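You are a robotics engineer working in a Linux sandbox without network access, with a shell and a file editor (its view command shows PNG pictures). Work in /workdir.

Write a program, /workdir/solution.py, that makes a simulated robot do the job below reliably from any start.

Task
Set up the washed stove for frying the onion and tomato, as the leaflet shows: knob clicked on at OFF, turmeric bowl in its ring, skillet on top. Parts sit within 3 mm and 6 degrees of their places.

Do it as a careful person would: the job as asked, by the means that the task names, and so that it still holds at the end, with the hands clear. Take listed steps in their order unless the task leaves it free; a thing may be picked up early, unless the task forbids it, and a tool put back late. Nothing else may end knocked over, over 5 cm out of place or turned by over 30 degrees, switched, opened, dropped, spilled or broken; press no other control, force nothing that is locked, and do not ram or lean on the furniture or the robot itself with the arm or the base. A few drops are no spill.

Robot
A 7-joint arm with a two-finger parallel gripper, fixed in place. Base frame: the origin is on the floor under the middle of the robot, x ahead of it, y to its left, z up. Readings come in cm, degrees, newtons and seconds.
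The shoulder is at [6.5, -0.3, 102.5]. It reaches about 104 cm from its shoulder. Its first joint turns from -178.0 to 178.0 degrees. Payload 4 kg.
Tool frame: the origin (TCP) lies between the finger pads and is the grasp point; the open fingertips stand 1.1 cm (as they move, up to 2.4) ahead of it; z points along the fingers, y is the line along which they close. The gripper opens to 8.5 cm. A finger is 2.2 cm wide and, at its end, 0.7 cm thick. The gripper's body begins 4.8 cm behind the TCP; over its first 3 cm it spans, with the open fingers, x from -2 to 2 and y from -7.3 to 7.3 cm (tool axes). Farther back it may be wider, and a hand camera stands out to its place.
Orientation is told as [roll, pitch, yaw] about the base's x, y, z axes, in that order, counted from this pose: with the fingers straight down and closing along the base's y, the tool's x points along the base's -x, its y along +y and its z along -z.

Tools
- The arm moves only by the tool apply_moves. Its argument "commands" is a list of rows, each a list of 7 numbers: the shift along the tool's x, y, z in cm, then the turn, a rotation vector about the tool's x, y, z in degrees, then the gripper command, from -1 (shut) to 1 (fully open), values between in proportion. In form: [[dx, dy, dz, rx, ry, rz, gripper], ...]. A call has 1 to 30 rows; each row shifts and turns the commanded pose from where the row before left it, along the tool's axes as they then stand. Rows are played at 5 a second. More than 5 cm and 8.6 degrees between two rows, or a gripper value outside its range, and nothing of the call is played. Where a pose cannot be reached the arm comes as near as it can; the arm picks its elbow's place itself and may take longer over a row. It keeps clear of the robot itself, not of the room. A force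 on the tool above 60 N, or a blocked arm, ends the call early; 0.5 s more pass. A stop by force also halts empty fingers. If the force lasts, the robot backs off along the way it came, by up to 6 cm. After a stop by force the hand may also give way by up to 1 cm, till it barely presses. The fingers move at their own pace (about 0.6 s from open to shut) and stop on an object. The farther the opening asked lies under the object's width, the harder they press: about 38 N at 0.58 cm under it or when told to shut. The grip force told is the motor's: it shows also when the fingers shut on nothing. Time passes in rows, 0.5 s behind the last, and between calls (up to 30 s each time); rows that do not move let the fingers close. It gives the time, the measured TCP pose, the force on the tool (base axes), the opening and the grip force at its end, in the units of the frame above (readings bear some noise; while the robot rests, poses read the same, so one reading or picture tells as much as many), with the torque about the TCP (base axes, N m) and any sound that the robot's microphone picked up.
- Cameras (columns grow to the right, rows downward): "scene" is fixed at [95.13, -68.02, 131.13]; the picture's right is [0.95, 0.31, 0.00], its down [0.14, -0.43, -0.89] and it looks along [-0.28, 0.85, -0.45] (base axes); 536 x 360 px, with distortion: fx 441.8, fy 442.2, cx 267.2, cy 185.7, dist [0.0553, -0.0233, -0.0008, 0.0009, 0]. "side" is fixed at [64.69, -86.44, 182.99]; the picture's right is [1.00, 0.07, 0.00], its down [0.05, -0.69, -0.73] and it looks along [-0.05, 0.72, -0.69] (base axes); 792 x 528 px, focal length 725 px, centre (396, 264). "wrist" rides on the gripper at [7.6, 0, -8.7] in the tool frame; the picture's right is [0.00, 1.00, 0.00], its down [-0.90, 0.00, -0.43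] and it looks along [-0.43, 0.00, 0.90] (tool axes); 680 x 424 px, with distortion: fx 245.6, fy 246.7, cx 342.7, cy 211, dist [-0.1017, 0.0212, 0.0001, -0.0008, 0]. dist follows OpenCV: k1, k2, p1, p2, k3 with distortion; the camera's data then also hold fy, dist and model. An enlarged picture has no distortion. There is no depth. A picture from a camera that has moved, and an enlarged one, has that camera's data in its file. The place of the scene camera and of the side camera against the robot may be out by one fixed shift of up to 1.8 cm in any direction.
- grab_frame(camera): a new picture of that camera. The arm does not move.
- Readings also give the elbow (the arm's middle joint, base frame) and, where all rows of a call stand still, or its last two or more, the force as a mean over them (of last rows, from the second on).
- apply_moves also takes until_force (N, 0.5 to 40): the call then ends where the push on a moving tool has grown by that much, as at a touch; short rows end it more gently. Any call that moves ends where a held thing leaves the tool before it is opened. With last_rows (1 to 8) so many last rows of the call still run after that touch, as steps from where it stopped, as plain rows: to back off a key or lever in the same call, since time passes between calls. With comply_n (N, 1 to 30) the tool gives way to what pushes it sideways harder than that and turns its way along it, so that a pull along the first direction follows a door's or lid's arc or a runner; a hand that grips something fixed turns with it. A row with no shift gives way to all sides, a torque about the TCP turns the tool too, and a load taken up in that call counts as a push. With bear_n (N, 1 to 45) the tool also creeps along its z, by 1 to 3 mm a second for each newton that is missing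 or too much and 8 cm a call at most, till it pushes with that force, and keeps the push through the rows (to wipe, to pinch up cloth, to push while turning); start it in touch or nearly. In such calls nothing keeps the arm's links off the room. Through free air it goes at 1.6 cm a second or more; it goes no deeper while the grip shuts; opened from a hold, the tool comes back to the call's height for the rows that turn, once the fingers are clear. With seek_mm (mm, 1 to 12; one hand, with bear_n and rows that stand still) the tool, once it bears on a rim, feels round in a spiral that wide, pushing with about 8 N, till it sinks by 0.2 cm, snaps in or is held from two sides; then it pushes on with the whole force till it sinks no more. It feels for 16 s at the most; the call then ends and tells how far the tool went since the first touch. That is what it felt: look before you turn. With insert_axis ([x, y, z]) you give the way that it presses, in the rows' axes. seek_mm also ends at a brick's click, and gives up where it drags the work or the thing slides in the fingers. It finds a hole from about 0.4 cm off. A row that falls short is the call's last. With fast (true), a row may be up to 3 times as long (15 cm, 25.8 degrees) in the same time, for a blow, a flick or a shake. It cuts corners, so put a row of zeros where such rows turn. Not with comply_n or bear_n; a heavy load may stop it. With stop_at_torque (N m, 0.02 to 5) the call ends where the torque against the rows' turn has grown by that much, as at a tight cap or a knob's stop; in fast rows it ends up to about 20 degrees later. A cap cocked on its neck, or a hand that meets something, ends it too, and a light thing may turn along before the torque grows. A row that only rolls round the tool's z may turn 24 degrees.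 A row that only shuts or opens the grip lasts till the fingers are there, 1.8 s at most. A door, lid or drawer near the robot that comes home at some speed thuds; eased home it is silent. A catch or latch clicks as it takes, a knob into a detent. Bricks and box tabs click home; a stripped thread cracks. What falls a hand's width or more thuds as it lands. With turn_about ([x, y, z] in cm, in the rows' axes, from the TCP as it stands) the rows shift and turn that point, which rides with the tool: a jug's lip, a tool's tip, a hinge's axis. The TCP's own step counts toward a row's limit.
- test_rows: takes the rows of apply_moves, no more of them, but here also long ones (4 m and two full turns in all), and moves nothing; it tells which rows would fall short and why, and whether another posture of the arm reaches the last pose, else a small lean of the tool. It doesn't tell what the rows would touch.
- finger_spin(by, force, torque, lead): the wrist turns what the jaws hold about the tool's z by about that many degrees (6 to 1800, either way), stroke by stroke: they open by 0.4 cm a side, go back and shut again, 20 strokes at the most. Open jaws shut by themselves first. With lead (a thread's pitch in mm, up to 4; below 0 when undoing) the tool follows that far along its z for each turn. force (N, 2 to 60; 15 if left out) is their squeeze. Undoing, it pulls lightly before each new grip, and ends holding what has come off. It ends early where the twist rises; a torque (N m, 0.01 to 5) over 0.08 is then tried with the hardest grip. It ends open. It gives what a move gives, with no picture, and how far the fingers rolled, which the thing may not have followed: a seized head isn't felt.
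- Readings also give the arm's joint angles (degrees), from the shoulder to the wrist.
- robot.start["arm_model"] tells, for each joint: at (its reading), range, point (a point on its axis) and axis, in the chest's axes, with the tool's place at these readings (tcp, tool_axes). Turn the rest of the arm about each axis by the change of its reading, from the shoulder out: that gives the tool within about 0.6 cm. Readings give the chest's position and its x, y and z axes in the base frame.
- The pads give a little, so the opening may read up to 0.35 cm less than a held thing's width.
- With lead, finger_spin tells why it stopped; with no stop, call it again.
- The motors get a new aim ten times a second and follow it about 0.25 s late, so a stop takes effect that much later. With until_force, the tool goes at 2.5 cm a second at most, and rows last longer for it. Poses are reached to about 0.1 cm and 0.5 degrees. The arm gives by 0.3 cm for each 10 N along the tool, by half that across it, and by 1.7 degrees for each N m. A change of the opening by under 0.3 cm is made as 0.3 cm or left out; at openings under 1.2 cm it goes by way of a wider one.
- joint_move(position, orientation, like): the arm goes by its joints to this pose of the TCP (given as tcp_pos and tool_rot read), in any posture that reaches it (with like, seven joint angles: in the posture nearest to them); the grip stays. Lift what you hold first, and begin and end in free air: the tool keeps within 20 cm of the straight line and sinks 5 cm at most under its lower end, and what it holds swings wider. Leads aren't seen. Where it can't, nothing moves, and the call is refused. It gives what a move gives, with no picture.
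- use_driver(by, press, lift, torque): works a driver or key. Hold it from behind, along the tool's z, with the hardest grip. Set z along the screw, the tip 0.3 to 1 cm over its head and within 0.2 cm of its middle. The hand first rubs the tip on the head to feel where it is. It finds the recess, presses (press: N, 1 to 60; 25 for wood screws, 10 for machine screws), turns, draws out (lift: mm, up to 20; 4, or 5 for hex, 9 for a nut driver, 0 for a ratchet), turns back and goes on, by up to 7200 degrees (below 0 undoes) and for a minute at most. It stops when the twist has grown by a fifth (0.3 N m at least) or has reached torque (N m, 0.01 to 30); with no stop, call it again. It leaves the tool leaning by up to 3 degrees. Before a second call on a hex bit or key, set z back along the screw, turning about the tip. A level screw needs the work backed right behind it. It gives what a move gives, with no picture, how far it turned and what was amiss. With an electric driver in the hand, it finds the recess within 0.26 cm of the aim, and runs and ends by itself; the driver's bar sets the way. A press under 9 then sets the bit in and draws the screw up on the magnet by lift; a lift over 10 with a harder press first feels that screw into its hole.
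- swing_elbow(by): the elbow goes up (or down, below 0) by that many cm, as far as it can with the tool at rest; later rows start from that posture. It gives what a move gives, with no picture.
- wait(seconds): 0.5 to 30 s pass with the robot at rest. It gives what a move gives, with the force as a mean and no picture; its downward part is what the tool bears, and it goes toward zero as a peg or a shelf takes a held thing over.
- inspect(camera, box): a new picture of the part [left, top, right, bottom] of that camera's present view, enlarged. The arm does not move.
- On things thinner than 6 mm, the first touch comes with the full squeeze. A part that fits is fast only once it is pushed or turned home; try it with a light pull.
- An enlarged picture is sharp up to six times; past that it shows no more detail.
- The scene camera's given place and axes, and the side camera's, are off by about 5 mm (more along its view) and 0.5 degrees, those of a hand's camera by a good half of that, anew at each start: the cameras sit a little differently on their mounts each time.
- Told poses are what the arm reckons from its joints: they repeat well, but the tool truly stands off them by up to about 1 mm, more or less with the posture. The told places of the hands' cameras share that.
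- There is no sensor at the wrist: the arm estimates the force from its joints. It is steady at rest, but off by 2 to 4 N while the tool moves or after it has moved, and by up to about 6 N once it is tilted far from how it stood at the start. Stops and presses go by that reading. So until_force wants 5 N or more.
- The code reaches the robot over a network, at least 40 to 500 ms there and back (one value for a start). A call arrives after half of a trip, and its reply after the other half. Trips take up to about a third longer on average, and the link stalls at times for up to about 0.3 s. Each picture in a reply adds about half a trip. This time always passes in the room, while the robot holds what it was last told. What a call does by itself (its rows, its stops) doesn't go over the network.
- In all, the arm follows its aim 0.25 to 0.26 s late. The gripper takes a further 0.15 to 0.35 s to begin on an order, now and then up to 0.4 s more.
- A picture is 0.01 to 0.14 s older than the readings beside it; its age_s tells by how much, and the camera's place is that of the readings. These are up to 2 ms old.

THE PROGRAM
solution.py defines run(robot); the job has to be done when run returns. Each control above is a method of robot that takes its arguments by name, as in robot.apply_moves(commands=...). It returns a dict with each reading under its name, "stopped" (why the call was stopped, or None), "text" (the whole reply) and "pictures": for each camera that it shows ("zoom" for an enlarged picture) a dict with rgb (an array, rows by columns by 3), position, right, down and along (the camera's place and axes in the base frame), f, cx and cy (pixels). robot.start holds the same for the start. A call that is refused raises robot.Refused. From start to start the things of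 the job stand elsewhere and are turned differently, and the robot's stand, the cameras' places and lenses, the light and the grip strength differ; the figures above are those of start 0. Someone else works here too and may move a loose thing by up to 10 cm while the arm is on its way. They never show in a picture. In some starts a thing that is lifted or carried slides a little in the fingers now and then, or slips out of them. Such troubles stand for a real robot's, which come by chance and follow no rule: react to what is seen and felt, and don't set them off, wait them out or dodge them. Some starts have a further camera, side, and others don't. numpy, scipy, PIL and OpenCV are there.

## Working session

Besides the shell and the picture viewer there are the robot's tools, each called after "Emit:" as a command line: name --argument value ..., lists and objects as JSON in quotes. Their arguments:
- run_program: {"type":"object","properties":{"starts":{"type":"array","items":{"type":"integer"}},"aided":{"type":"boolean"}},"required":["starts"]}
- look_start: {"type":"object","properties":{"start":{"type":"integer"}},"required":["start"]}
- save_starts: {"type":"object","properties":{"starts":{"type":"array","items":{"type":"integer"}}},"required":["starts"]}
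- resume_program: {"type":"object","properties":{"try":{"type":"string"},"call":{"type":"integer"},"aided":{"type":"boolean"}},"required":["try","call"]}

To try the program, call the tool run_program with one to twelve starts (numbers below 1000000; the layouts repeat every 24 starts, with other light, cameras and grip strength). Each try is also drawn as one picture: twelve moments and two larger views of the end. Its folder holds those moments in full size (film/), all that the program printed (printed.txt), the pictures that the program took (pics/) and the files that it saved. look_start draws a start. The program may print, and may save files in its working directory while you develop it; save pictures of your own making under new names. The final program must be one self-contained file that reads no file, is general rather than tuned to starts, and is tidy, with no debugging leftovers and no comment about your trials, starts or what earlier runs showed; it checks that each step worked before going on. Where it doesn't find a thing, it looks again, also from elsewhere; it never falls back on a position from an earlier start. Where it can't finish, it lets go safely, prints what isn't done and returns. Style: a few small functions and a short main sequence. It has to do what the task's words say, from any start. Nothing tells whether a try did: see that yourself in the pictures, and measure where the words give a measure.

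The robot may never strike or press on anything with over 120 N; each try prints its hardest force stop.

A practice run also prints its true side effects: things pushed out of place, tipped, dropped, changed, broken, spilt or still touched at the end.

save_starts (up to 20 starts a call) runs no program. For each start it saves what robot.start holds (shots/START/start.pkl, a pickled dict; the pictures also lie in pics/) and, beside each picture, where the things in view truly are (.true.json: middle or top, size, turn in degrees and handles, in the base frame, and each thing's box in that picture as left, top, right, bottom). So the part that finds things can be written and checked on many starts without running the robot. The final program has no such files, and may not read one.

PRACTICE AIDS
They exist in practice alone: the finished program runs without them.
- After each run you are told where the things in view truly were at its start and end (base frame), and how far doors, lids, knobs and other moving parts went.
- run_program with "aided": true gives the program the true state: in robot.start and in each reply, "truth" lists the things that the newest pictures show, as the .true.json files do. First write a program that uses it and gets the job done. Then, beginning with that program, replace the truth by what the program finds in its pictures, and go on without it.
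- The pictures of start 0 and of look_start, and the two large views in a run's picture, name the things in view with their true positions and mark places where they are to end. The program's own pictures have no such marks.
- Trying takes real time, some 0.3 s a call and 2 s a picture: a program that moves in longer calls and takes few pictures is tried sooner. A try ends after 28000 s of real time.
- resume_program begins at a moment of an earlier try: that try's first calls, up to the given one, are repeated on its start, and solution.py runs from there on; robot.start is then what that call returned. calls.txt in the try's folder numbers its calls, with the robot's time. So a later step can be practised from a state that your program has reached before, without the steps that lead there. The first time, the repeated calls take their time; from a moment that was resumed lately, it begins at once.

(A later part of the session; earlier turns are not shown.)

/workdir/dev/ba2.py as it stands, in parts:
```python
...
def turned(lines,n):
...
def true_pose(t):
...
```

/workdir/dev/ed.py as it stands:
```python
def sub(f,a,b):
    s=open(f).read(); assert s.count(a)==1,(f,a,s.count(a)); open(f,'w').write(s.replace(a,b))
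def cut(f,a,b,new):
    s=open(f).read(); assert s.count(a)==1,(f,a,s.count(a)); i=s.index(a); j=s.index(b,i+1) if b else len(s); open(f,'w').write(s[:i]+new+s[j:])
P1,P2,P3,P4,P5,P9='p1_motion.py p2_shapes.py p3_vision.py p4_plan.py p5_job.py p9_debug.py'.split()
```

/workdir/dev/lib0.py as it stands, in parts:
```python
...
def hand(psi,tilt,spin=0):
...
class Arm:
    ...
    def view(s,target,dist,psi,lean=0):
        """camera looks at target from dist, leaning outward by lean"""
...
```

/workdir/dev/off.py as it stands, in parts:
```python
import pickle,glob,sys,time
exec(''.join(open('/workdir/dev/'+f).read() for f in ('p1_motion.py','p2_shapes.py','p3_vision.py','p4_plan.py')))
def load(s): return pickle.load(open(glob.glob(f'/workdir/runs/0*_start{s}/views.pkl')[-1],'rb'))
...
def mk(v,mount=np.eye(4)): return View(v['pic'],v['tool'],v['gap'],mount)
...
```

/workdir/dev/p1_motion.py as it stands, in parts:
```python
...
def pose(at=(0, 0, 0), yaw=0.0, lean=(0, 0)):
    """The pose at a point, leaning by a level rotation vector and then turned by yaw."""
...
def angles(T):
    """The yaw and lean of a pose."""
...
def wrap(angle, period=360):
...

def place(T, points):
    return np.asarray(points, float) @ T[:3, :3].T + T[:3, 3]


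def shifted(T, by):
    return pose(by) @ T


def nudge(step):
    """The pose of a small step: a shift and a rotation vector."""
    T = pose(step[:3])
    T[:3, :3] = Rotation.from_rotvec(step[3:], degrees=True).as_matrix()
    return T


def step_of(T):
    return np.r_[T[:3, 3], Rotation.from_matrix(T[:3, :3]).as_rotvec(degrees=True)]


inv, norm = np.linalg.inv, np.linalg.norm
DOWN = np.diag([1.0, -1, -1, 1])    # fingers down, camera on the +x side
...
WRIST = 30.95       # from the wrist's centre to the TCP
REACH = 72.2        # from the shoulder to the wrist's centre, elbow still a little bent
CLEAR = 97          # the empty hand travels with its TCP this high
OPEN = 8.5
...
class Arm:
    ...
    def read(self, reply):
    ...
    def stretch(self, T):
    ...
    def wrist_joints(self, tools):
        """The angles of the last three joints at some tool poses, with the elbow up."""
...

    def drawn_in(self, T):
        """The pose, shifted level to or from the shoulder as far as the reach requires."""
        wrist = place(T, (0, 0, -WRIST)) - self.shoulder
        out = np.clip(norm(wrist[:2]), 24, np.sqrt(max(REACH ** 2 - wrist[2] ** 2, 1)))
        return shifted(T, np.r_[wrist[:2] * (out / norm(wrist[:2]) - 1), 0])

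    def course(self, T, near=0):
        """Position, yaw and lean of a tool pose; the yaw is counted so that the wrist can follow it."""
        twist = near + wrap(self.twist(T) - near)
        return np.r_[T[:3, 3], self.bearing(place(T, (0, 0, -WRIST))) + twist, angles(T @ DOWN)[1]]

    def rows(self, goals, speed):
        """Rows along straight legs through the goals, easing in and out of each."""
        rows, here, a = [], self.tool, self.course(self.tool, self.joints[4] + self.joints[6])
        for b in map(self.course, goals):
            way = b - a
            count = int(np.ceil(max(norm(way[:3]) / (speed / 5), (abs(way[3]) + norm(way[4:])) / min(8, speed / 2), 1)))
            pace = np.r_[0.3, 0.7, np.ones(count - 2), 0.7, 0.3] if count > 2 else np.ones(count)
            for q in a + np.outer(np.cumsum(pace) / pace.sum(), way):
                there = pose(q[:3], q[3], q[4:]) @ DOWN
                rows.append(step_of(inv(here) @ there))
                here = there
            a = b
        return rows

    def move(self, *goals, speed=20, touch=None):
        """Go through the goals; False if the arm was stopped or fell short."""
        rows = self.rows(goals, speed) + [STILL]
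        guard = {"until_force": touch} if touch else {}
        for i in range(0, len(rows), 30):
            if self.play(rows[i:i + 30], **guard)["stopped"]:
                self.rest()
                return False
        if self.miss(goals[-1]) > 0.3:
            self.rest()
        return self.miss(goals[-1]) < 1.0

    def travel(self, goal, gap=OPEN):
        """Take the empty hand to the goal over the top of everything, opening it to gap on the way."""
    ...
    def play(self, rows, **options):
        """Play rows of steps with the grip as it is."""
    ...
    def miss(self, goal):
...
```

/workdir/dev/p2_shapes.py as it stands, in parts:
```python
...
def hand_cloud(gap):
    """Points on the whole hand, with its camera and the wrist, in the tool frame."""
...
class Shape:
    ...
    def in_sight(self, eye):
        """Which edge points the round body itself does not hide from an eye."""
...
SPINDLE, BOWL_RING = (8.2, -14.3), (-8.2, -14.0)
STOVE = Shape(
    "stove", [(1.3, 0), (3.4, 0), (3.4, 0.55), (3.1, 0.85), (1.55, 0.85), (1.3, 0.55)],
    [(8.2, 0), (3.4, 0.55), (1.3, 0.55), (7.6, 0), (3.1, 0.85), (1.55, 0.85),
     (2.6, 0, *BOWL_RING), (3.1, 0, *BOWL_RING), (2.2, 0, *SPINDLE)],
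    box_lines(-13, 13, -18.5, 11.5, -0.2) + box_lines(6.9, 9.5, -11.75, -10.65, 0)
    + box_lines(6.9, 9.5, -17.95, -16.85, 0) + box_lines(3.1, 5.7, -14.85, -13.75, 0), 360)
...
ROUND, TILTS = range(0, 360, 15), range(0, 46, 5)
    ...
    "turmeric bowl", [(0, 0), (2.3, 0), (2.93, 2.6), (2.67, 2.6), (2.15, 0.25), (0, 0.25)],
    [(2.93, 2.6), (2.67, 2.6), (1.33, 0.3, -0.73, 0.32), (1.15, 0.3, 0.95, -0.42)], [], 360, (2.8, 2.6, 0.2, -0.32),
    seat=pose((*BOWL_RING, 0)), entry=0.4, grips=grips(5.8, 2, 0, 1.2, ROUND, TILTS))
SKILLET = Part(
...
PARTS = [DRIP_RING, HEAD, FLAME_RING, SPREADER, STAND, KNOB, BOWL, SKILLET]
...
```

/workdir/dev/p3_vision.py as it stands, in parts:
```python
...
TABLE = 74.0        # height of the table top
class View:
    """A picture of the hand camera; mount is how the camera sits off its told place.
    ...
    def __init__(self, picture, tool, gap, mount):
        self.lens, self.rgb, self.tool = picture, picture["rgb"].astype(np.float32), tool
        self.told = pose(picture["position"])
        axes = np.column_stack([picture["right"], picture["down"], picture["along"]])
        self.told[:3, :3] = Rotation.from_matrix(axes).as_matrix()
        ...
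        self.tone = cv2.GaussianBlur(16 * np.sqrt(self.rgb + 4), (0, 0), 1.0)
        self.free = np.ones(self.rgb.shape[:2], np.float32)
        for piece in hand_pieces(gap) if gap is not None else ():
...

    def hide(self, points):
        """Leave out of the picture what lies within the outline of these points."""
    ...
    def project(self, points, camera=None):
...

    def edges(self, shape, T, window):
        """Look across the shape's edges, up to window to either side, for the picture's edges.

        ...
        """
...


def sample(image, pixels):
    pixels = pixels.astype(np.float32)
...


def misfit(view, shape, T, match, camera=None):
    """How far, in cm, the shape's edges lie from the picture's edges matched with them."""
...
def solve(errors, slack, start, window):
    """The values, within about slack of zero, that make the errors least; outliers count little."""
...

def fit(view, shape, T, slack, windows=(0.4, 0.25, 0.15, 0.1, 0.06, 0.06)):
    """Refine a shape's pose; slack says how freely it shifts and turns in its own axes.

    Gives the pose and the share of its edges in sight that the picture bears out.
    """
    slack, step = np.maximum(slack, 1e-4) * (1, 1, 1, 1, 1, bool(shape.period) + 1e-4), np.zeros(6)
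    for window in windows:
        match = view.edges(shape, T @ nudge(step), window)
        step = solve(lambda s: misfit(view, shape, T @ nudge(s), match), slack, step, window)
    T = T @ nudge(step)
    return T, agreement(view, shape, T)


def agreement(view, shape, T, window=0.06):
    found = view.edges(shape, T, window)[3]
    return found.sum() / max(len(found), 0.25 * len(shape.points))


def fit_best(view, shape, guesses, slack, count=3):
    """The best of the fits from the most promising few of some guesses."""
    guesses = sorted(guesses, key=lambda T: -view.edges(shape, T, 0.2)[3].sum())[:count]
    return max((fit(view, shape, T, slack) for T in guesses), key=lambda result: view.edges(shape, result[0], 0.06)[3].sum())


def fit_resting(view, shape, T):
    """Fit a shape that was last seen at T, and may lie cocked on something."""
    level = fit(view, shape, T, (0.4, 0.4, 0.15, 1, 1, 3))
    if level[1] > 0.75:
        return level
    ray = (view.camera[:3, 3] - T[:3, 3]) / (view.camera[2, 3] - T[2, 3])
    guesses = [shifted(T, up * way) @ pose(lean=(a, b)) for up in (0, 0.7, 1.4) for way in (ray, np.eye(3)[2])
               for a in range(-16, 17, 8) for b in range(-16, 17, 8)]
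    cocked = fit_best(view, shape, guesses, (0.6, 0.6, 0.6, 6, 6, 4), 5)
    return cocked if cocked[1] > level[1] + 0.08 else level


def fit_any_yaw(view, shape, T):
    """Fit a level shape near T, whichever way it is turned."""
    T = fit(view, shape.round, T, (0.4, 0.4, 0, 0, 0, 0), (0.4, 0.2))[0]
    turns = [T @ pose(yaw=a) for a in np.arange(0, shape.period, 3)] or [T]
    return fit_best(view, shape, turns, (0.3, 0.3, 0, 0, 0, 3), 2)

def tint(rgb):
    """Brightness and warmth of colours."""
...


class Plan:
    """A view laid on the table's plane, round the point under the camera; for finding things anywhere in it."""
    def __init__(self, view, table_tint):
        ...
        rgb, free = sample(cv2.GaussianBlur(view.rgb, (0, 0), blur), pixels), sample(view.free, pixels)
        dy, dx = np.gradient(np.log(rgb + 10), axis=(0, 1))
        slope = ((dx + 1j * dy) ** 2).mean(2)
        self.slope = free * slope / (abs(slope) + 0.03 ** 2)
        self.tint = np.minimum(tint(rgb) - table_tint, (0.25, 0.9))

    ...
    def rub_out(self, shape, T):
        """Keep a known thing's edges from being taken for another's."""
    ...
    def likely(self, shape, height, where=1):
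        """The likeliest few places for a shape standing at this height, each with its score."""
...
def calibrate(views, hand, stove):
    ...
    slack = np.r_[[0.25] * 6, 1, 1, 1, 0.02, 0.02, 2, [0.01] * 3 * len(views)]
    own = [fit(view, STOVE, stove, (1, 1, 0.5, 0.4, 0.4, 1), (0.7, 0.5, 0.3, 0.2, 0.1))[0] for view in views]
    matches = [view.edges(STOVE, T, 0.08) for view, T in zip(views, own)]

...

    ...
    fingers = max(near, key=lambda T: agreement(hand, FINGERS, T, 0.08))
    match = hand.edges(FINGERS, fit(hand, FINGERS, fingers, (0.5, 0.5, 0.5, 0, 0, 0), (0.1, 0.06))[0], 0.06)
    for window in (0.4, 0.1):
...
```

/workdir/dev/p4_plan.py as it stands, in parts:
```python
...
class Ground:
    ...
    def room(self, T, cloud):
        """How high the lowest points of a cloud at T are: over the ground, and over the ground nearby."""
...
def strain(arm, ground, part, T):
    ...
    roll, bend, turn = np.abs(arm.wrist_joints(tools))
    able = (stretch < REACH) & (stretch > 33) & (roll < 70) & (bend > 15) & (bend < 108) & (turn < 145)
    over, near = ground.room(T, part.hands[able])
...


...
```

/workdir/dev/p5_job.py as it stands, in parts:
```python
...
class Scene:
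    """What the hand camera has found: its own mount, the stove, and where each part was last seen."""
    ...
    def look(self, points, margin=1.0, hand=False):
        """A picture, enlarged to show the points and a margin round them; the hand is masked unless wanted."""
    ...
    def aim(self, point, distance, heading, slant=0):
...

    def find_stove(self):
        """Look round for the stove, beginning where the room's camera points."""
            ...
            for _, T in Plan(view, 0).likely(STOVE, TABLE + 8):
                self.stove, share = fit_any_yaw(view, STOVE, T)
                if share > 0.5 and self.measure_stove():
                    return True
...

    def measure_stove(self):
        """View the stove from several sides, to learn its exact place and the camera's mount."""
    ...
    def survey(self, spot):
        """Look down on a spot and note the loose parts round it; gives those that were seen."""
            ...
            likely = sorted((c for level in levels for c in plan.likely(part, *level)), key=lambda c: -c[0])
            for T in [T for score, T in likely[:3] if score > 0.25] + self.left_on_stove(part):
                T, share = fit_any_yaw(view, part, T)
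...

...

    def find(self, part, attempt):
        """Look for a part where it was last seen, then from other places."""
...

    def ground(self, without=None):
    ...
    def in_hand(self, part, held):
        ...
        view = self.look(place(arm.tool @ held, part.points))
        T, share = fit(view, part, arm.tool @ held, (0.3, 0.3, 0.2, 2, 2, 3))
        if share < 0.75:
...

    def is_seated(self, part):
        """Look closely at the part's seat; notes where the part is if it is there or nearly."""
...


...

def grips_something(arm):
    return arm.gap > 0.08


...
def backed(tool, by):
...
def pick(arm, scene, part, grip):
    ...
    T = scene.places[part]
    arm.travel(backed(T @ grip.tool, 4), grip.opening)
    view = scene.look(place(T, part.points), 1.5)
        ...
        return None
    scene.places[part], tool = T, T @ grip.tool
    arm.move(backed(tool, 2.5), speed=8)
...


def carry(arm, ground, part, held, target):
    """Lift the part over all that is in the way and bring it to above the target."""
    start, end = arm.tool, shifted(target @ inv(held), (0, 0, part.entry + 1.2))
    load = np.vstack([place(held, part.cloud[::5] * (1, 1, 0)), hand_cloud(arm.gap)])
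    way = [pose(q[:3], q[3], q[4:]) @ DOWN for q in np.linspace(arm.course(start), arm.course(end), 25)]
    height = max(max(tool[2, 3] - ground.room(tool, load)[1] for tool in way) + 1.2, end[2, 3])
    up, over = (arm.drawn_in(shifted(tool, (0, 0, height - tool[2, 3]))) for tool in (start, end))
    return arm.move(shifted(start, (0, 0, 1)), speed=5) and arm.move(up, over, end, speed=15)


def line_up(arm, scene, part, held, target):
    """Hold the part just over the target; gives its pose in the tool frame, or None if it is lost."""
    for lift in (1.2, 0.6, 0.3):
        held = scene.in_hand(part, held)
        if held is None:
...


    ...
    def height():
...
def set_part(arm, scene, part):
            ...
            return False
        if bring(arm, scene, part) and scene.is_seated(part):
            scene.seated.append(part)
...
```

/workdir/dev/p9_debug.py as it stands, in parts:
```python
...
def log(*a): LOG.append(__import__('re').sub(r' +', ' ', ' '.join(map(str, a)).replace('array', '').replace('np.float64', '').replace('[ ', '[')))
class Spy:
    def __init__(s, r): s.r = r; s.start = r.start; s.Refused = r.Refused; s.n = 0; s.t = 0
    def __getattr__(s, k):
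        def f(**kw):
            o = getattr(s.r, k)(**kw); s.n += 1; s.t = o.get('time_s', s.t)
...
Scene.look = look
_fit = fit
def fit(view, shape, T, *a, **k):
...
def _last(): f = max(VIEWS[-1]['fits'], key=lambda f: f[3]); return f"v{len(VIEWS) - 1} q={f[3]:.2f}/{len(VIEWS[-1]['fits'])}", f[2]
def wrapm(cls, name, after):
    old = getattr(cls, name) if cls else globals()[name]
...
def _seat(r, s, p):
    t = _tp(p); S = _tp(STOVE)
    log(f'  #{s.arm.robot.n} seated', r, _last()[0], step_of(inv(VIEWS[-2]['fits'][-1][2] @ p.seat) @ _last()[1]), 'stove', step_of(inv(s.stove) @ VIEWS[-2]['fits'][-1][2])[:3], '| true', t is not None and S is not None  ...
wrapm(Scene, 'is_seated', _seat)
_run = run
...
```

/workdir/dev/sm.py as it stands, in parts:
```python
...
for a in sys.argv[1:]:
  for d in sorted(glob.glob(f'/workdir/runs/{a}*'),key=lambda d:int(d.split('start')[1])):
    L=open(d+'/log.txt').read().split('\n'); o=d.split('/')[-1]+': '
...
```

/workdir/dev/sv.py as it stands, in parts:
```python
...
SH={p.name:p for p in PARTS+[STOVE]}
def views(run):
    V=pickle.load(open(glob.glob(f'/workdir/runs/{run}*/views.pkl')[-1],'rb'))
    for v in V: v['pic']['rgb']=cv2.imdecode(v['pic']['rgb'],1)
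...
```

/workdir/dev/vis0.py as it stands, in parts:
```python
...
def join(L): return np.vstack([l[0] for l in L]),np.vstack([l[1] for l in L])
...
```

View /workdir/view/a.png

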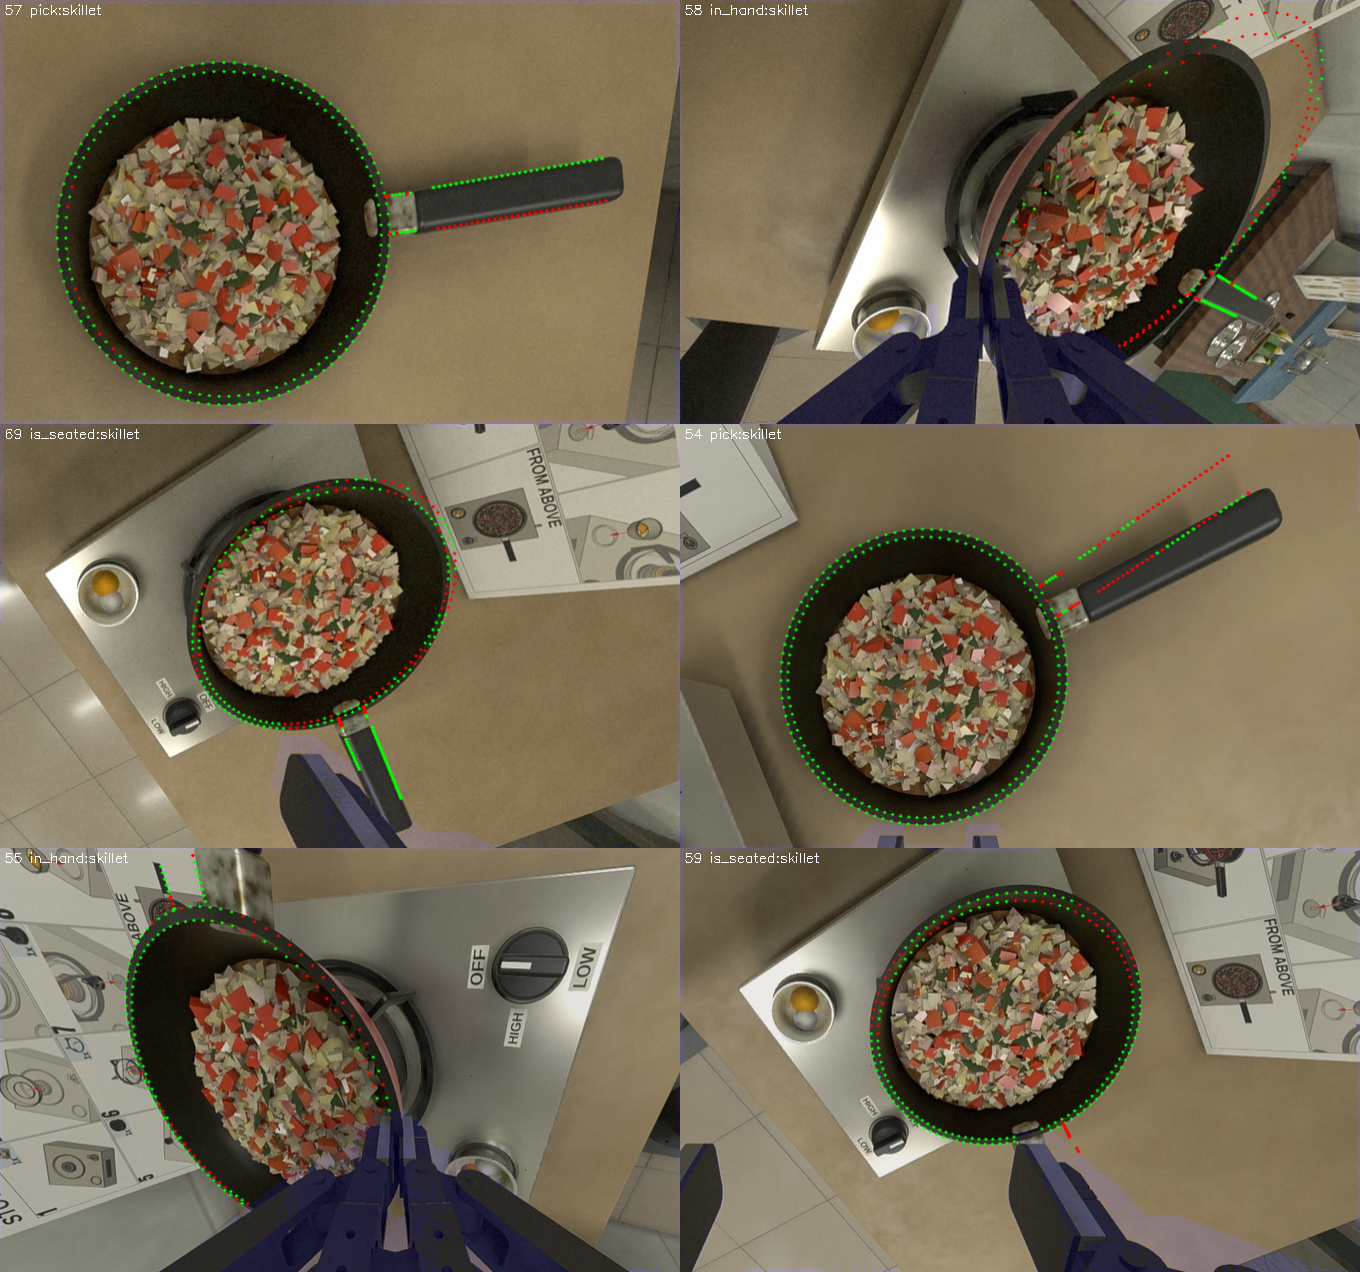

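```bash
cd /workdir/dev && python3 - <<'E'
from ed import *
cut(P1,'def place(T','def shifted','''def place(T, points):
    """Points brought to a pose, or to each of a stack of poses."""
    return np.asarray(points, float) @ np.swapaxes(T[..., :3, :3], -1, -2) + (T[:3, 3] if T.ndim == 2 else T[:, None, :3, 3])


''')
cut(P1,'def nudge','def step_of','''def nudge(step):
    """The pose of a step, or of each of some steps: a shift and a rotation vector."""
    step = np.array(step, float)
    T = np.zeros((*step.shape[:-1], 4, 4))
    T[..., :3, :3] = Rotation.from_rotvec(step[..., 3:], degrees=True).as_matrix()
    T[..., :3, 3], T[..., 3, 3] = step[..., :3], 1
    return T


''')
sub(P2,'''    [(2.93, 2.6), (2.67, 2.6), (1.33, 0.3, -0.73, 0.32), (1.15, 0.3, 0.95, -0.42)], [], 360, (2.8, 2.6, 0.2, -0.32),
    seat=pose((*BOWL_RING, 0)), entry=0.4, grips=grips(5.8, 2, 0, 1.2, ROUND, TILTS))''','''    [(2.93, 2.6), (2.67, 2.6)], patch=(2.8, 2.6, 0.2, -0.32), seat=pose((*BOWL_RING, 0)), entry=0.4,
    grips=grips(5.8, 2, 0, 1.2, ROUND, TILTS))''')
sub(P3,'''    def edges(self, shape, T, window):''','''    def promise(self, shape, poses, blur):
        """For each of many poses, how well the picture's edges near the shape's run along with them."""
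        scale = self.scale(poses[0, :3, 3])
        slope = self.slope * self.free
        slope = cv2.GaussianBlur(np.dstack([slope.real, slope.imag]), (0, 0), max(blur * scale, 0.5))
        seen = np.flatnonzero(shape.in_sight(place(inv(poses[0]), self.camera[:3, 3])))
        seen = seen[::1 + len(seen) // 120]
        pixels, ahead = (self.project(place(poses, shape.points[seen] + by * shape.tangents[seen])) for by in (0, 0.01))
        along = np.exp(-2j * np.angle((ahead - pixels) @ (1, 1j)))
        return -(sample(slope, pixels) @ (1, 1j) * along).real.mean(1)

    def edges(self, shape, T, window):''')
sub(P3,'''        self.free = np.ones(''','''        self.slope = slopes(self.tone, SOFT)
        self.free = np.ones(''')
sub(P3,'''def sample(image''','''SOFT = 1.0


def slopes(image, soft):
    """The direction of an image's slopes as doubled angles; near 1 in size where they are well over soft."""
    dy, dx = np.gradient(image, axis=(0, 1))
    slope = ((dx + 1j * dy) ** 2).mean(2)
    return slope / (abs(slope) + soft ** 2)


def sample(image''')
sub(P3,'''        dy, dx = np.gradient(np.log(rgb + 10), axis=(0, 1))
        slope = ((dx + 1j * dy) ** 2).mean(2)
        self.slope = free * slope / (abs(slope) + 0.03 ** 2)
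''','''        self.slope = free * slopes(np.log(rgb + 10), 0.03)
''')
sub(P3,'''def fit_resting''','''def search(view, shape, T, spread, pivot=None, n=2000, keep=20, blurs=(0.2, 0.12, 0.08, 0.05, 0.03)):
    """The most promising pose of a shape that may be shifted from T, and turned about a pivot, by up to the spread."""
    pivot, steps, random = T if pivot is None else pivot, np.zeros((1, 6)), np.random.default_rng(0)
    for turn, blur in enumerate(blurs):
        tries = steps[random.integers(len(steps), size=n)] + random.uniform(-1, 1, (n, 6)) * spread * 0.45 ** turn
        steps = np.vstack([steps, tries])
        poses = pivot @ nudge(steps) @ inv(pivot) @ T
        best = np.argsort(-view.promise(shape, poses, blur))[:keep]
        steps = steps[best]
    return poses[best[0]]


def fit_resting''')
E
cat > t13.py <<'E'
from sv import *
from ba2 import true_pose
import sys
TN={p.name:p.name for p in PARTS}; TN['skillet']='onion skillet'
def cases(runs,kinds,names):
    for run in runs:
        V=views(run)
        for i,v in enumerate(V):
            k,_,n=v['name'].partition(':')
            if k in kinds and n in names and v['fits'] and v['fits'][0][0]==n: yield run,i,v,k,SH[n]
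def err(v,p,T):
    t=v['truth'][TN[p.name]]; R=true_pose(t)
    return f"{norm((T-R)[:2,3]):.2f} z{(T-R)[2,3]:5.2f} y{wrap(angles(T)[0]-angles(R)[0],p.period) if p.period else 0:4.1f} t{norm(angles(T)[1]):.1f}/{t['tilt']}"
if __name__=='__main__':
  for run,i,v,k,p in cases(['015_start0']+[f'018_start{s}' for s in range(1,7)],('in_hand','pick','is_seated'),('skillet',)):
    w=mk(v,v['mount']); T0=v['fits'][0][1]; old=max(v['fits'],key=lambda f:f[3]); t=time.time()
    if k=='in_hand': G=search(w,p,T0,np.array((.6,.3,.6,9,9,9)),w.tool)
    else: G=search(w,p,T0,np.array((1.2,1.2,.2,1,1,15)))
    dt=time.time()-t
    T,q=fit(w,p,G,(.2,.2,.2,1.5,1.5,2),(.15,.1,.06,.06))
    print(run[-1],i,k[:4],f'old {old[3]:.2f}',err(v,p,old[2]),f'| new {q:.2f}',err(v,p,T),f'{dt:.1f}s')
E
python3 t13.py
```

```text
0 70 pick old 0.88 0.12 z 0.22 y-0.7 t0.3/0 | new 0.81 0.12 z 0.13 y 1.1 t0.3/0 0.2s
0 71 in_h old 0.82 0.05 z 0.64 y-1.2 t1.2/1 | new 0.81 0.26 z 0.36 y 0.5 t1.6/1 0.2s
0 72 in_h old 0.76 0.10 z 0.34 y-0.8 t0.2/0 | new 0.74 0.10 z 0.23 y 0.8 t0.2/0 0.2s
0 74 is_s old 1.00 0.19 z 0.19 y 0.3 t0.2/0 | new 0.90 0.19 z 0.10 y 0.3 t0.3/0 0.1s
0 80 pick old 0.39 1.73 z 1.84 y-3.3 t7.9/0 | new 0.35 0.75 z 0.77 y 3.9 t4.4/0 0.1s
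0 85 pick old 0.45 2.33 z 1.89 y-3.1 t8.9/0 | new 0.48 0.23 z 0.92 y 3.4 t5.1/0 0.1s
0 89 pick old 0.46 2.03 z 2.82 y-3.0 t13.6/0 | new 0.37 0.58 z 0.71 y 3.5 t4.5/0 0.1s
0 92 pick old 0.39 2.74 z 1.32 y-4.2 t8.4/0 | new 0.40 0.65 z 0.64 y 3.1 t3.6/0 0.1s
0 99 pick old 0.52 0.86 z 1.66 y-0.1 t13.0/0 | new 0.44 0.17 z 0.94 y 3.3 t2.0/0 0.2s
0 104 pick old 0.45 0.83 z 2.01 y-0.4 t10.6/0 | new 0.38 1.45 z 1.45 y-3.8 t19.3/0 0.1s
0 106 pick old 0.37 1.37 z 1.20 y 3.9 t2.6/0 | new 0.36 0.29 z 1.84 y-4.1 t19.1/0 0.1s
1 57 pick old 0.78 0.13 z 0.15 y-0.4 t0.2/0 | new 0.78 0.13 z 0.15 y-0.4 t0.1/0 0.1s
1 58 in_h old 0.58 0.89 z 0.94 y 0.0 t8.9/1 | new 0.81 0.05 z 0.35 y 0.9 t0.5/1 0.1s
1 59 in_h old 0.55 0.58 z 2.70 y-0.2 t0.4/9 | new 0.75 0.42 z 2.21 y-0.6 t8.5/9 0.1s
1 60 in_h old 0.58 0.59 z 1.39 y-1.2 t2.3/4 | new 0.69 0.30 z 1.33 y 0.6 t2.9/4 0.1s
1 62 pick old 0.53 1.89 z 1.89 y-2.6 t7.6/0 | new 0.56 0.37 z 0.56 y-0.5 t3.5/0 0.1s
1 64 pick old 0.65 0.08 z 0.24 y-2.2 t0.5/0 | new 0.68 0.60 z 0.38 y-0.8 t1.0/0 0.1s
1 65 in_h old 0.71 0.81 z 1.07 y-1.0 t1.3/1 | new 0.73 0.11 z 0.36 y 0.3 t1.0/1 0.1s
1 66 in_h old 0.71 0.10 z 0.52 y-2.0 t1.6/1 | new 0.75 0.10 z 0.48 y 0.4 t1.7/1 0.1s
1 67 in_h old 0.68 0.41 z 0.73 y 0.5 t0.4/1 | new 0.78 0.23 z 0.59 y 0.2 t1.6/1 0.1s
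1 69 is_s old 0.69 0.44 z 0.96 y 1.2 t8.1/0 | new 0.84 0.05 z 0.13 y-0.1 t0.2/0 0.1s
1 71 pick old 0.70 0.33 z 0.43 y 0.6 t1.5/0 | new 0.63 1.04 z 0.44 y 0.4 t6.1/0 0.1s
1 72 in_h old 0.46 0.28 z 3.02 y 0.5 t2.0/4 | new 0.85 0.31 z 2.18 y 0.9 t4.3/4 0.1s
1 73 in_h old 0.47 0.27 z 2.90 y-0.2 t2.7/5 | new 0.76 0.16 z 2.31 y 0.4 t4.9/5 0.1s
1 74 in_h old 0.71 0.51 z 2.13 y 0.2 t3.3/4 | new 0.82 0.20 z 2.14 y 0.2 t4.1/4 0.2s
1 76 is_s old 0.68 0.15 z 0.54 y 0.6 t5.9/0 | new 0.81 0.13 z 0.13 y-0.4 t0.2/0 0.2s
1 78 pick old 0.71 0.28 z 0.49 y 0.9 t1.2/0 | new 0.61 0.63 z 0.49 y 0.5 t3.4/0 0.2s
1 79 in_h old 0.44 0.38 z 3.52 y-1.4 t0.9/4 | new 0.81 0.26 z 2.06 y 0.8 t4.1/4 0.1s
1 80 in_h old 0.46 0.39 z 2.77 y 3.1 t0.5/7 | new 0.86 0.28 z 2.64 y 0.6 t6.5/7 0.1s
1 81 in_h old 0.52 0.98 z 1.69 y 2.5 t1.9/7 | new 0.74 0.11 z 2.33 y 0.2 t5.5/7 0.1s
1 83 is_s old 0.66 1.04 z 0.06 y 2.3 t9.3/0 | new 0.84 0.17 z 0.14 y-0.7 t0.5/0 0.2s
1 85 pick old 0.63 0.16 z 0.80 y 0.2 t5.3/0 | new 0.72 1.30 z 0.27 y-1.6 t5.9/0 0.2s
1 86 in_h old 0.55 0.84 z 1.47 y 4.0 t1.1/1 | new 0.70 0.13 z 0.80 y 0.8 t1.4/1 0.1s
1 87 in_h old 0.56 0.77 z 1.84 y 4.2 t1.1/3 | new 0.77 0.94 z 1.83 y 2.1 t4.1/3 0.1s
1 89 is_s old 0.64 0.32 z 0.63 y 1.7 t5.5/0 | new 0.85 0.06 z 0.12 y-0.2 t0.3/0 0.1s
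1 91 pick old 0.61 0.35 z 0.51 y-0.3 t7.2/0 | new 0.65 0.89 z 0.71 y 0.3 t7.1/0 0.1s
1 93 pick old 0.67 0.14 z 0.10 y-2.0 t0.3/0 | new 0.87 0.14 z 0.10 y-0.1 t0.3/0 0.1s
1 94 in_h old 0.71 0.02 z 0.17 y-1.5 t0.4/0 | new 0.75 0.05 z 0.14 y 1.1 t0.5/0 0.1s
1 95 in_h old 0.66 0.30 z 0.59 y-1.6 t1.0/0 | new 0.69 0.13 z 0.23 y 0.5 t0.2/0 0.1s
1 97 is_s old 0.77 0.05 z 0.15 y-1.2 t0.1/0 | new 0.80 0.05 z 0.15 y 0.1 t0.1/0 0.1s
2 60 pick old 0.65 0.05 z 0.04 y 1.7 t0.2/0 | new 0.86 0.05 z 0.03 y 0.1 t0.2/0 0.1s
2 61 in_h old 0.57 0.63 z-0.13 y 0.5 t0.9/1 | new 0.68 0.11 z 0.18 y 0.6 t0.1/1 0.1s
2 62 in_h old 0.68 0.21 z 0.66 y 0.3 t2.0/1 | new 0.71 0.23 z 0.39 y 0.3 t0.6/1 0.1s
2 64 is_s old 0.59 0.32 z 0.05 y 0.4 t4.9/0 | new 0.73 0.17 z-0.02 y13.4 t0.4/0 0.1s
2 66 pick old 0.80 0.04 z-0.07 y 0.3 t0.1/0 | new 0.65 0.95 z-0.59 y-0.8 t1.6/0 0.1s
2 67 in_h old 0.70 0.21 z-0.02 y-0.6 t0.8/0 | new 0.68 0.07 z 0.12 y-0.4 t0.5/0 0.1s
2 68 in_h old 0.70 0.10 z 0.17 y-0.5 t0.8/0 | new 0.70 0.19 z 0.05 y-0.6 t0.1/0 0.1s
2 70 is_s old 0.90 0.10 z-0.03 y-0.6 t1.0/0 | new 0.59 0.10 z-0.03 y-18.2 t1.0/0 0.1s
3 53 pick old 0.85 0.34 z 0.30 y 0.6 t0.6/0 | new 0.78 0.34 z 0.29 y-0.4 t0.6/0 0.1s
3 55 pick old 0.87 0.12 z 0.29 y-0.0 t0.5/0 | new 0.85 0.11 z 0.30 y 0.8 t0.5/0 0.2s
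3 56 in_h old 0.87 0.31 z 2.99 y 2.2 t5.9/6 | new 0.89 0.33 z 2.96 y 0.8 t6.0/6 0.2s
3 57 in_h old 0.81 0.10 z 0.43 y 2.5 t0.1/1 | new 0.85 0.13 z 0.39 y 0.5 t0.2/1 0.2s
3 59 is_s old 0.76 0.31 z 0.14 y 0.4 t0.2/0 | new 0.86 0.31 z 0.14 y-0.6 t0.2/0 0.1s
4 54 pick old 0.71 0.13 z 0.17 y 6.7 t0.5/0 | new 0.82 0.13 z 0.17 y-0.3 t0.3/0 0.1s
4 55 in_h old 0.71 0.65 z-0.02 y10.8 t1.3/0 | new 0.80 0.25 z 0.21 y-0.0 t0.4/0 0.1s
4 56 in_h old 0.68 0.45 z 0.24 y11.2 t0.2/1 | new 0.78 0.29 z 0.34 y11.5 t0.8/1 0.1s
4 57 in_h old 0.76 0.32 z 0.34 y11.5 t0.6/1 | new 0.75 0.32 z 0.34 y12.0 t0.7/1 0.1s
4 59 is_s old 0.69 0.33 z-0.12 y11.4 t2.4/0 | new 0.95 0.02 z 0.16 y-1.3 t0.6/0 0.1s
5 63 pick old 0.80 0.09 z-0.13 y-0.1 t0.4/0 | new 0.80 0.09 z-0.14 y-0.1 t0.4/0 0.1s
5 64 in_h old 0.80 0.01 z 0.02 y 0.2 t0.2/0 | new 0.79 0.01 z 0.01 y 0.2 t0.2/0 0.1s
5 65 in_h old 0.79 0.02 z 0.05 y-0.0 t0.2/1 | new 0.77 0.02 z 0.05 y-0.0 t0.1/1 0.1s
5 67 is_s old 0.90 0.20 z-0.12 y 0.6 t0.4/0 | new 0.90 0.21 z-0.11 y 0.6 t0.4/0 0.1s
6 56 pick old 0.82 0.13 z-0.10 y 0.2 t0.1/0 | new 0.83 0.12 z-0.10 y 0.3 t0.1/0 0.2s
6 57 in_h old 0.82 0.08 z 0.08 y 0.4 t1.2/1 | new 0.80 0.44 z-0.09 y 0.3 t1.7/1 0.2s
6 58 in_h old 0.85 0.11 z-0.07 y 1.0 t0.2/0 | new 0.82 0.10 z-0.08 y 1.0 t0.2/0 0.1s
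6 60 is_s old 0.96 0.18 z-0.05 y 1.5 t0.5/0 | new 0.96 0.18 z-0.06 y-1.0 t0.6/0 0.1s
```

```bash
cd /workdir/dev && grep -h "SHORT\|JOINTS" ../runs/018*/log.txt | grep -v " 11[3-7]\.[0-9] " | cut -c1-110 | head -20; grep -ho "'[a-z]*![0-9.]*'" ../runs/018*/log.txt | sort | uniq -c | tr '\n' ' '
```

```text
 #24 SHORT : row 6 (row 6: joint 4 at its end (1 is at the shoulder); short by 0.3 cm and 5 F=[0.0, -0.6, -1.4
 #43 SHORT : row 7 (row 7: joint 4 at its end (1 is at the shoulder); short by 0.6 cm and 5 F=[-0.3, -0.6, -1.
 #240 SHORT : row 3 (row 3: joint 4 at its end (1 is at the shoulder); short by 0.4 cm and 3 F=[1.7, 0.4, 0.2]
 #328 JOINTS [33.8 45.7 2.4 20.2 -2.4 114. 70.7]
 #415 SHORT : row 4 (row 4: joint 6 at its end (1 is at the shoulder); short by 3.0 cm and 1 F=[0.2, -1.0, -0.
 #43 SHORT : row 4 (row 4: joint 4 at its end (1 is at the shoulder); short by 0.8 cm and 5 F=[-0.1, 1.0, 1.6]
 #305 SHORT : row 4 (row 4: joint 6 at its end (1 is at the shoulder); short by 1.8 cm and 0 F=[0.4, -1.7, -2.
 #43 SHORT : row 5 (row 5: joint 4 at its end (1 is at the shoulder); short by 0.6 cm and 4 F=[0.8, 0.2, -0.1]
 #215 SHORT : row 10 (row 10: joint 4 at its end (1 is at the shoulder); short by 0.4 cm and F=[0.3, -1.1, 0.1
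 #252 SHORT : row 3 (row 3: joint 6 at its end (1 is at the shoulder); short by 1.2 cm and 0 F=[0.4, -0.6, -0.
 #1 JOINTS [33.5 22.9 24.1 63.7 -9.2 95. 168.1]
 #41 SHORT : row 6 (row 6: joint 4, 6 at its end (1 is at the shoulder); short by 0.5 cm an F=[3.0, 0.0, -1.5]
 #220 SHORT : row 6 (row 6: joint 4 at its end (1 is at the shoulder); short by 0.3 cm and 6 F=[2.2, 1.0, -1.9
 #249 SHORT : row 4 (row 4: joint 6 at its end (1 is at the shoulder); short by 2.9 cm and 1 F=[1.2, 1.4, -1.0
 #50 SHORT : row 5 (row 5: joint 6 at its end (1 is at the shoulder); short by 1.0 cm and 5 F=[-1.1, 2.2, 0.5]
 #50 JOINTS [20.1 68.7 -23.2 6.7 1.7 118.6 29.6]
 #51 JOINTS [20.1 68.7 -23.2 6.7 1.7 118.6 29.6]
 #284 SHORT : row 4 (row 4: joint 6 at its end (1 is at the shoulder); short by 3.0 cm and 0 F=[-0.6, 1.2, -0.
 #284 JOINTS [40.2 36.7 -1.4 25. 0.4 118.1 69.5]
 #285 JOINTS [40.3 36.7 -1.4 24.9 0.4 118.1 69.5]
      1 'head!43.9'       2 'knob!0.5'       2 'knob!0.6'       1 'ring!1.1'       3 'skil!0.6'       4 'skil!0.7'       1 'spre!0.5'       1 'spre!0.8' 
```

```bash
cd /workdir/dev && python3 - <<'E'
from ed import *
cut(P1,'    def drawn_in','    def course','''    def drawn_in(self, T, strain=0):
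        """The pose, shifted level to or from the shoulder by as little as the joints require."""
        out = (place(T, (0, 0, -WRIST)) - self.shoulder) * (1, 1, 0)
        shifts = max(24 - norm(out), 0) - np.arange(0, 40, 0.25)
        tools = nudge(np.outer(shifts, np.r_[out / norm(out), 0, 0, 0])) @ T
        able = (self.stretch(tools) < REACH + strain) & (self.wrist_joints(tools)[1] < BEND + 4 * strain)
        return tools[np.argmax(able)]

''')
sub(P1,'''CLEAR = 97 ''','''BEND = 109          # of the wrist, a little short of its stop
CLEAR = 97 ''')
sub(P1,'''                there = pose(q[:3], q[3], q[4:]) @ DOWN
''','''                there = self.drawn_in(pose(q[:3], q[3], q[4:]) @ DOWN, strain=0.8)
''')
sub(P1,'''            if self.play(rows[i:i + 30], **guard)["stopped"]:
''','''            reply = self.play(rows[i:i + 30], **guard)
            if reply["stopped"] or "out of reach" in reply["text"]:
''')
sub(P4,'(bend < 108)','(bend < BEND)')
cut(P3,'def fit(view','def tint','''def fit(view, shape, T, slack, windows=(0.4, 0.25, 0.15, 0.1, 0.06, 0.06)):
    """Refine a shape's pose; slack says how freely it shifts and turns in its own axes."""
    slack, step = np.maximum(slack, 1e-4), np.zeros(6)
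    for window in windows:
        match = view.edges(shape, T @ nudge(step), window)
        step = solve(lambda s: misfit(view, shape, T @ nudge(s), match), slack, step, window)
    return T @ nudge(step)


def support(view, shape, T):
    """How many of the shape's edge points the picture bears out."""
    return view.edges(shape, T, 0.06)[3].sum()


def agreement(view, shape, T, window=0.06):
    """The share of the shape's edge points in sight that the picture bears out."""
    found = view.edges(shape, T, window)[3]
    return found.sum() / max(len(found), 0.25 * len(shape.points))


def search(view, shape, T, spread, pivot):
    """The most promising pose of a shape that may be shifted from T, and turned about a pivot, by up to the spread."""
    steps, random = np.zeros((1, 6)), np.random.default_rng(0)
    for stage, blur in enumerate((0.2, 0.12, 0.08, 0.05, 0.03)):
        tries = steps[random.integers(len(steps), size=2500)] + random.uniform(-1, 1, (2500, 6)) * 0.45 ** stage
        steps = np.vstack([steps, tries])
        poses = pivot @ nudge(steps * spread) @ inv(pivot) @ T
        best = np.argsort(0.01 * (steps ** 2).sum(1) - view.promise(shape, poses, blur))[:20]
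        steps = steps[best]
    return poses[best[0]]


def locate(view, shape, T, spread, pivot=None):
    """Fit a shape that may be off T by up to the spread: shifts and turns in the axes of the pivot, or its own."""
    slack = np.minimum(spread, (0.3, 0.3, 0.2, 2, 2, 3 * bool(shape.period)))
    guess = search(view, shape, T, np.array(spread), T if pivot is None else pivot)
    near, far = fit(view, shape, T, slack), fit(view, shape, guess, slack, (0.15, 0.1, 0.06, 0.06))
    return far if support(view, shape, far) > 1.02 * support(view, shape, near) else near


def locate_level(view, shape, T, turn=180):
    """Fit a shape that stands level near T, at T's height."""
    T = locate(view, shape.round, T, (0.8, 0.8, 0, 0, 0, 0))
    return locate(view, shape, T, (0.15, 0.15, 0, 0, 0, min(turn, shape.period / 2))) if shape.period else T


def locate_resting(view, shape, T):
    """Fit a shape that was last seen at T, and may lie cocked on something."""
    turn = 12 * bool(shape.period)
    level = locate(view, shape, T, (0.8, 0.8, 0.12, 0.5, 0.5, turn))
    if agreement(view, shape, level) > 0.75:
        return level
    cocked = locate(view, shape, shifted(T, (0, 0, 0.4)), (1.5, 1.5, 1.2, 18, 18, turn))
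    return cocked if support(view, shape, cocked) > 1.15 * support(view, shape, level) else level


''')
sub(P3,'''SOFT = 1.0


''','')
sub(P3,'slopes(self.tone, SOFT)','slopes(self.tone, 1.0)')
sub(P3,'''    def promise(''','''    def shows(self, points):
        """The share of some points that is in the picture, and not behind the hand."""
        return sample(self.free, self.project(points)[None]).mean()

    def promise(''')
sub(P3,'(0.7, 0.5, 0.3, 0.2, 0.1))[0] for view','(0.7, 0.5, 0.3, 0.2, 0.1)) for view')
sub(P3,'(0.1, 0.06))[0], 0.06)','(0.1, 0.06)), 0.06)')
sub(P5,'''                self.stove, share = fit_any_yaw(view, STOVE, T)
                if share > 0.5 and self.measure_stove():''','''                self.stove = locate_level(view, STOVE, T)
                if agreement(view, STOVE, self.stove) > 0.5 and self.measure_stove():''')
cut(P5,'            for T in [T for score','    def find(self','''            for T in self.left_on_stove(part) + [T for score, T in likely[:3] if score > 0.25]:
                T = locate_level(view, part, T)
                if T[2, 3] > TABLE + 4:
                    T = locate_resting(view, part, T)
                if recognised(view, part, T) and view.shows(place(T, part.round.points)) > 0.85:
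                    self.places[part] = T
                    plan.rub_out(part, T)
                    seen.append(part)
                    break
        return seen

    def left_on_stove(self, part):
        """The part's last known place, if that is on top of the stove."""
        return [T for T in [self.places.get(part, pose())] if T[2, 3] > TABLE + 4]

''')
cut(P5,'        T, share = fit(view, part, arm.tool @ held','    def is_seated','''        T = locate(view, part, arm.tool @ held, (0.8, 0.3, 0.8, 10, 15, 10), arm.tool)
        return inv(arm.tool) @ T if agreement(view, part, T) > 0.4 else held

''')
cut(P5,'    def is_seated','def grips_something','''    def offset(self, part):
        """How the part lies off its seat, seen from close by together with the stove; None if it isn't seen there."""
        seat = self.stove @ part.seat
        self.aim(place(seat, (0, 0, part.height)), 18 + 1.4 * part.radius, angles(self.stove)[0] + 90, 3 * part.radius - 30)
        view = self.look(place(self.stove, STOVE.points))
        for other in (*self.seated, part):
            view.hide(place(self.stove @ other.seat, other.round.cloud))
        seat_in_view = fit(view, STOVE, self.stove, (0.1, 0.1, 0.05, 0.1, 0.1, 0.2), (0.25, 0.15, 0.1, 0.06)) @ part.seat
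        view = self.look(place(seat, part.points), 1.5)
        T = locate_resting(view, part, seat_in_view)
        if not recognised(view, part, T):
            return None
        self.places[part] = seat @ inv(seat_in_view) @ T
        return step_of(inv(seat_in_view) @ T)


def recognised(view, part, T):
    """Whether the picture shows the part at T, with the marks that tell how it is turned."""
    seen, _, _, found = view.edges(part, T, 0.08)
    plain = len(part.round.points)
    return agreement(view, part, T) > 0.6 and found[seen >= plain].sum() >= 0.3 * (len(part.points) - plain)


def is_home(off):
    return off is not None and norm(off[:2]) < 0.25 and off[2] < 0.3 and norm(off[3:5]) < 3.5 and abs(off[5]) < 4


''')
cut(P5,'    arm.travel(backed(T @ grip.tool, 4)','    scene.places[part], tool','''    if not arm.travel(backed(T @ grip.tool, 4), grip.opening):
        return None
    view = scene.look(place(T, part.points), 1.5)
    T = locate_resting(view, part, T)
    if agreement(view, part, T) < 0.6:
        return None
''')
cut(P5,'def carry','def line_up','''def carry(arm, ground, part, held, target):
    """Bring the part to above the target, keeping it low over whatever is in the way."""
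    end = shifted(target @ inv(held), (0, 0, part.entry + 1.2))
    load = np.vstack([place(held, part.cloud[::5] * (1, 1, 0)), hand_cloud(arm.gap)])
    course = np.linspace(arm.course(arm.tool), arm.course(end), 3 + int(arm.miss(end) / 1.8))
    way = [pose(q[:3], q[3], q[4:]) @ DOWN for q in course]
    needed = np.array([tool[2, 3] - ground.room(tool, load)[1] + 1.2 for tool in way])
    steps = np.arange(len(way))
    heights = (needed - 3 * abs(steps[:, None] - steps)).max(1)
    way = [arm.drawn_in(shifted(tool, (0, 0, height - tool[2, 3]))) for tool, height in zip(way, heights)]
    return arm.move(shifted(arm.tool, (0, 0, 1)), speed=5) and arm.move(*way, end, speed=18)


''')
sub(P5,'and scene.is_seated(part):','and is_home(scene.offset(part)):')
# debug
cut(P9,'_fit = fit','def wrapm','''_fit = fit; _locate = locate; DEPTH = [0]
def fit(view, shape, T, *a, **k):
    r = _fit(view, shape, T, *a, **k)
    if VIEWS and not DEPTH[0]: VIEWS[-1]['fits'].append((shape.name, T, r, agreement(view, shape, r)))
    return r
def locate(view, shape, T, *a, **k):
    DEPTH[0] = 1; r = _locate(view, shape, T, *a, **k); DEPTH[0] = 0
    VIEWS[-1]['fits'].append((shape.name, T, r, agreement(view, shape, r)))
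    return r
def _last(): f = max(VIEWS[-1]['fits'] or [(0, 0, np.eye(4), 0)], key=lambda f: f[3]); return f"v{len(VIEWS) - 1} q={f[3]:.2f}/{len(VIEWS[-1]['fits'])}", f[2]
''')
sub(P9,"seated', r, _last()[0]","seated', bool(is_home(r)), _last()[0]")
sub(P9,"wrapm(Scene, 'is_seated', _seat)","wrapm(Scene, 'offset', _seat)")
E
sh mk.sh p9_debug.py
cat > t14.py <<'E'
# replay surveys offline
import sys,glob,pickle,time
exec(''.join(open('/workdir/dev/'+f).read() for f in ('p1_motion.py','p2_shapes.py','p3_vision.py','p4_plan.py','p5_job.py')))
from ba2 import true_pose
np.set_printoptions(suppress=True,linewidth=170,precision=2)
SH={p.name:p for p in PARTS}; TN={p.name:p.name for p in PARTS}; TN['skillet']='onion skillet'
def views(d):
    V=pickle.load(open(d+'/views.pkl','rb'))
    for v in V: v['pic']['rgb']=cv2.imdecode(v['pic']['rgb'],1)
    return V
def replay(d):
    V=views(d); sc=Scene.__new__(Scene); sc.aim=lambda *a:None; o=d.split('/')[-1]; t=time.time(); n=0
    for i,v in enumerate(V):
        if v['name'].startswith('find_stove') and i==0:
            w=View(v['pic'],v['tool'],v['gap'],np.eye(4)); T=next(Plan(w,0).likely(STOVE,82))[1]; S=locate_level(w,STOVE,T); o+=f" stove q{agreement(w,STOVE,S):.2f} {norm((S-V[-1]['stove'])[:3,3]):.1f} {wrap(angles(S)[0]-angles(V[-1]['stove'])[0]):.1f}"
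        if not v['name'].startswith('survey'): continue
        w=View(v['pic'],v['tool'],v['gap'],v['mount']); sc.look=lambda *a:w; sc.stove=v['stove']; sc.places={SH[n]:T for n,T in v['places'].items()}; sc.seated=[SH[n] for n in v['seated']]
        if not n:
            w0=View(V[1]['pic'],V[1]['tool'],V[1]['gap'],v['mount']); b=w0.project(place(sc.stove,[[(x,y,-8) for x in (-22,-19,19,22) for y in range(-14,10)]])); sc.table_tint=tint(np.median(sample(w0.rgb,b)[sample(w0.free,b)>.5],axis=0))
        n+=1; seen=sc.survey(np.zeros(3))
        for p in PARTS:
            if p in sc.seated or TN[p.name] not in v['truth']: continue
            R=true_pose(v['truth'][TN[p.name]])
            if p in seen:
                e=norm((sc.places[p]-R)[:3,3]); y=wrap(angles(sc.places[p])[0]-angles(R)[0],p.period) if p.period else 0
                if e>.6 or abs(y)>5: o+=f' v{i}:{p.name[-5:]}!{e:.1f},{y:.0f}'
            elif w.shows(place(R,p.points))>.95 and norm((R-w.camera)[:2,3])<20: o+=f' v{i}:{p.name[-5:]}?'
    print(o,f'{(time.time()-t)/n:.1f}s/{n}',flush=True)
if __name__=='__main__':
    for a in sys.argv[1:]:
        for d in sorted(glob.glob(f'/workdir/runs/{a}*')): replay(d)
E
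python3 t14.py 015 018
```

```text
1055 ../solution.py
015_start0 stove q0.86 0.2 -0.6 v7: bowl!19.0,0 v22: ring!52.4,0 v28: knob!0.6,-9 v86:illet!0.7,-1 1.7s/40
018_start1 stove q0.89 0.3 -0.0 v7: head!44.2,0 v7: bowl? v61:illet!0.6,1 v84:illet!0.7,3 v92:illet!0.7,1 2.1s/19
018_start2 stove q0.84 0.2 -0.1 2.2s/14
018_start3 stove q0.92 0.3 -0.2 v28: knob!0.6,2 2.2s/12
018_start4 stove q0.80 0.2 -0.6 v16: knob!0.2,-174 2.3s/11
018_start5 stove q0.89 0.2 0.0 v9: knob!0.5,-168 v10: knob? v12: bowl!28.8,0 v48: knob!0.3,5 1.9s/18
018_start6 stove q0.88 0.3 -0.8 2.1s/11
```

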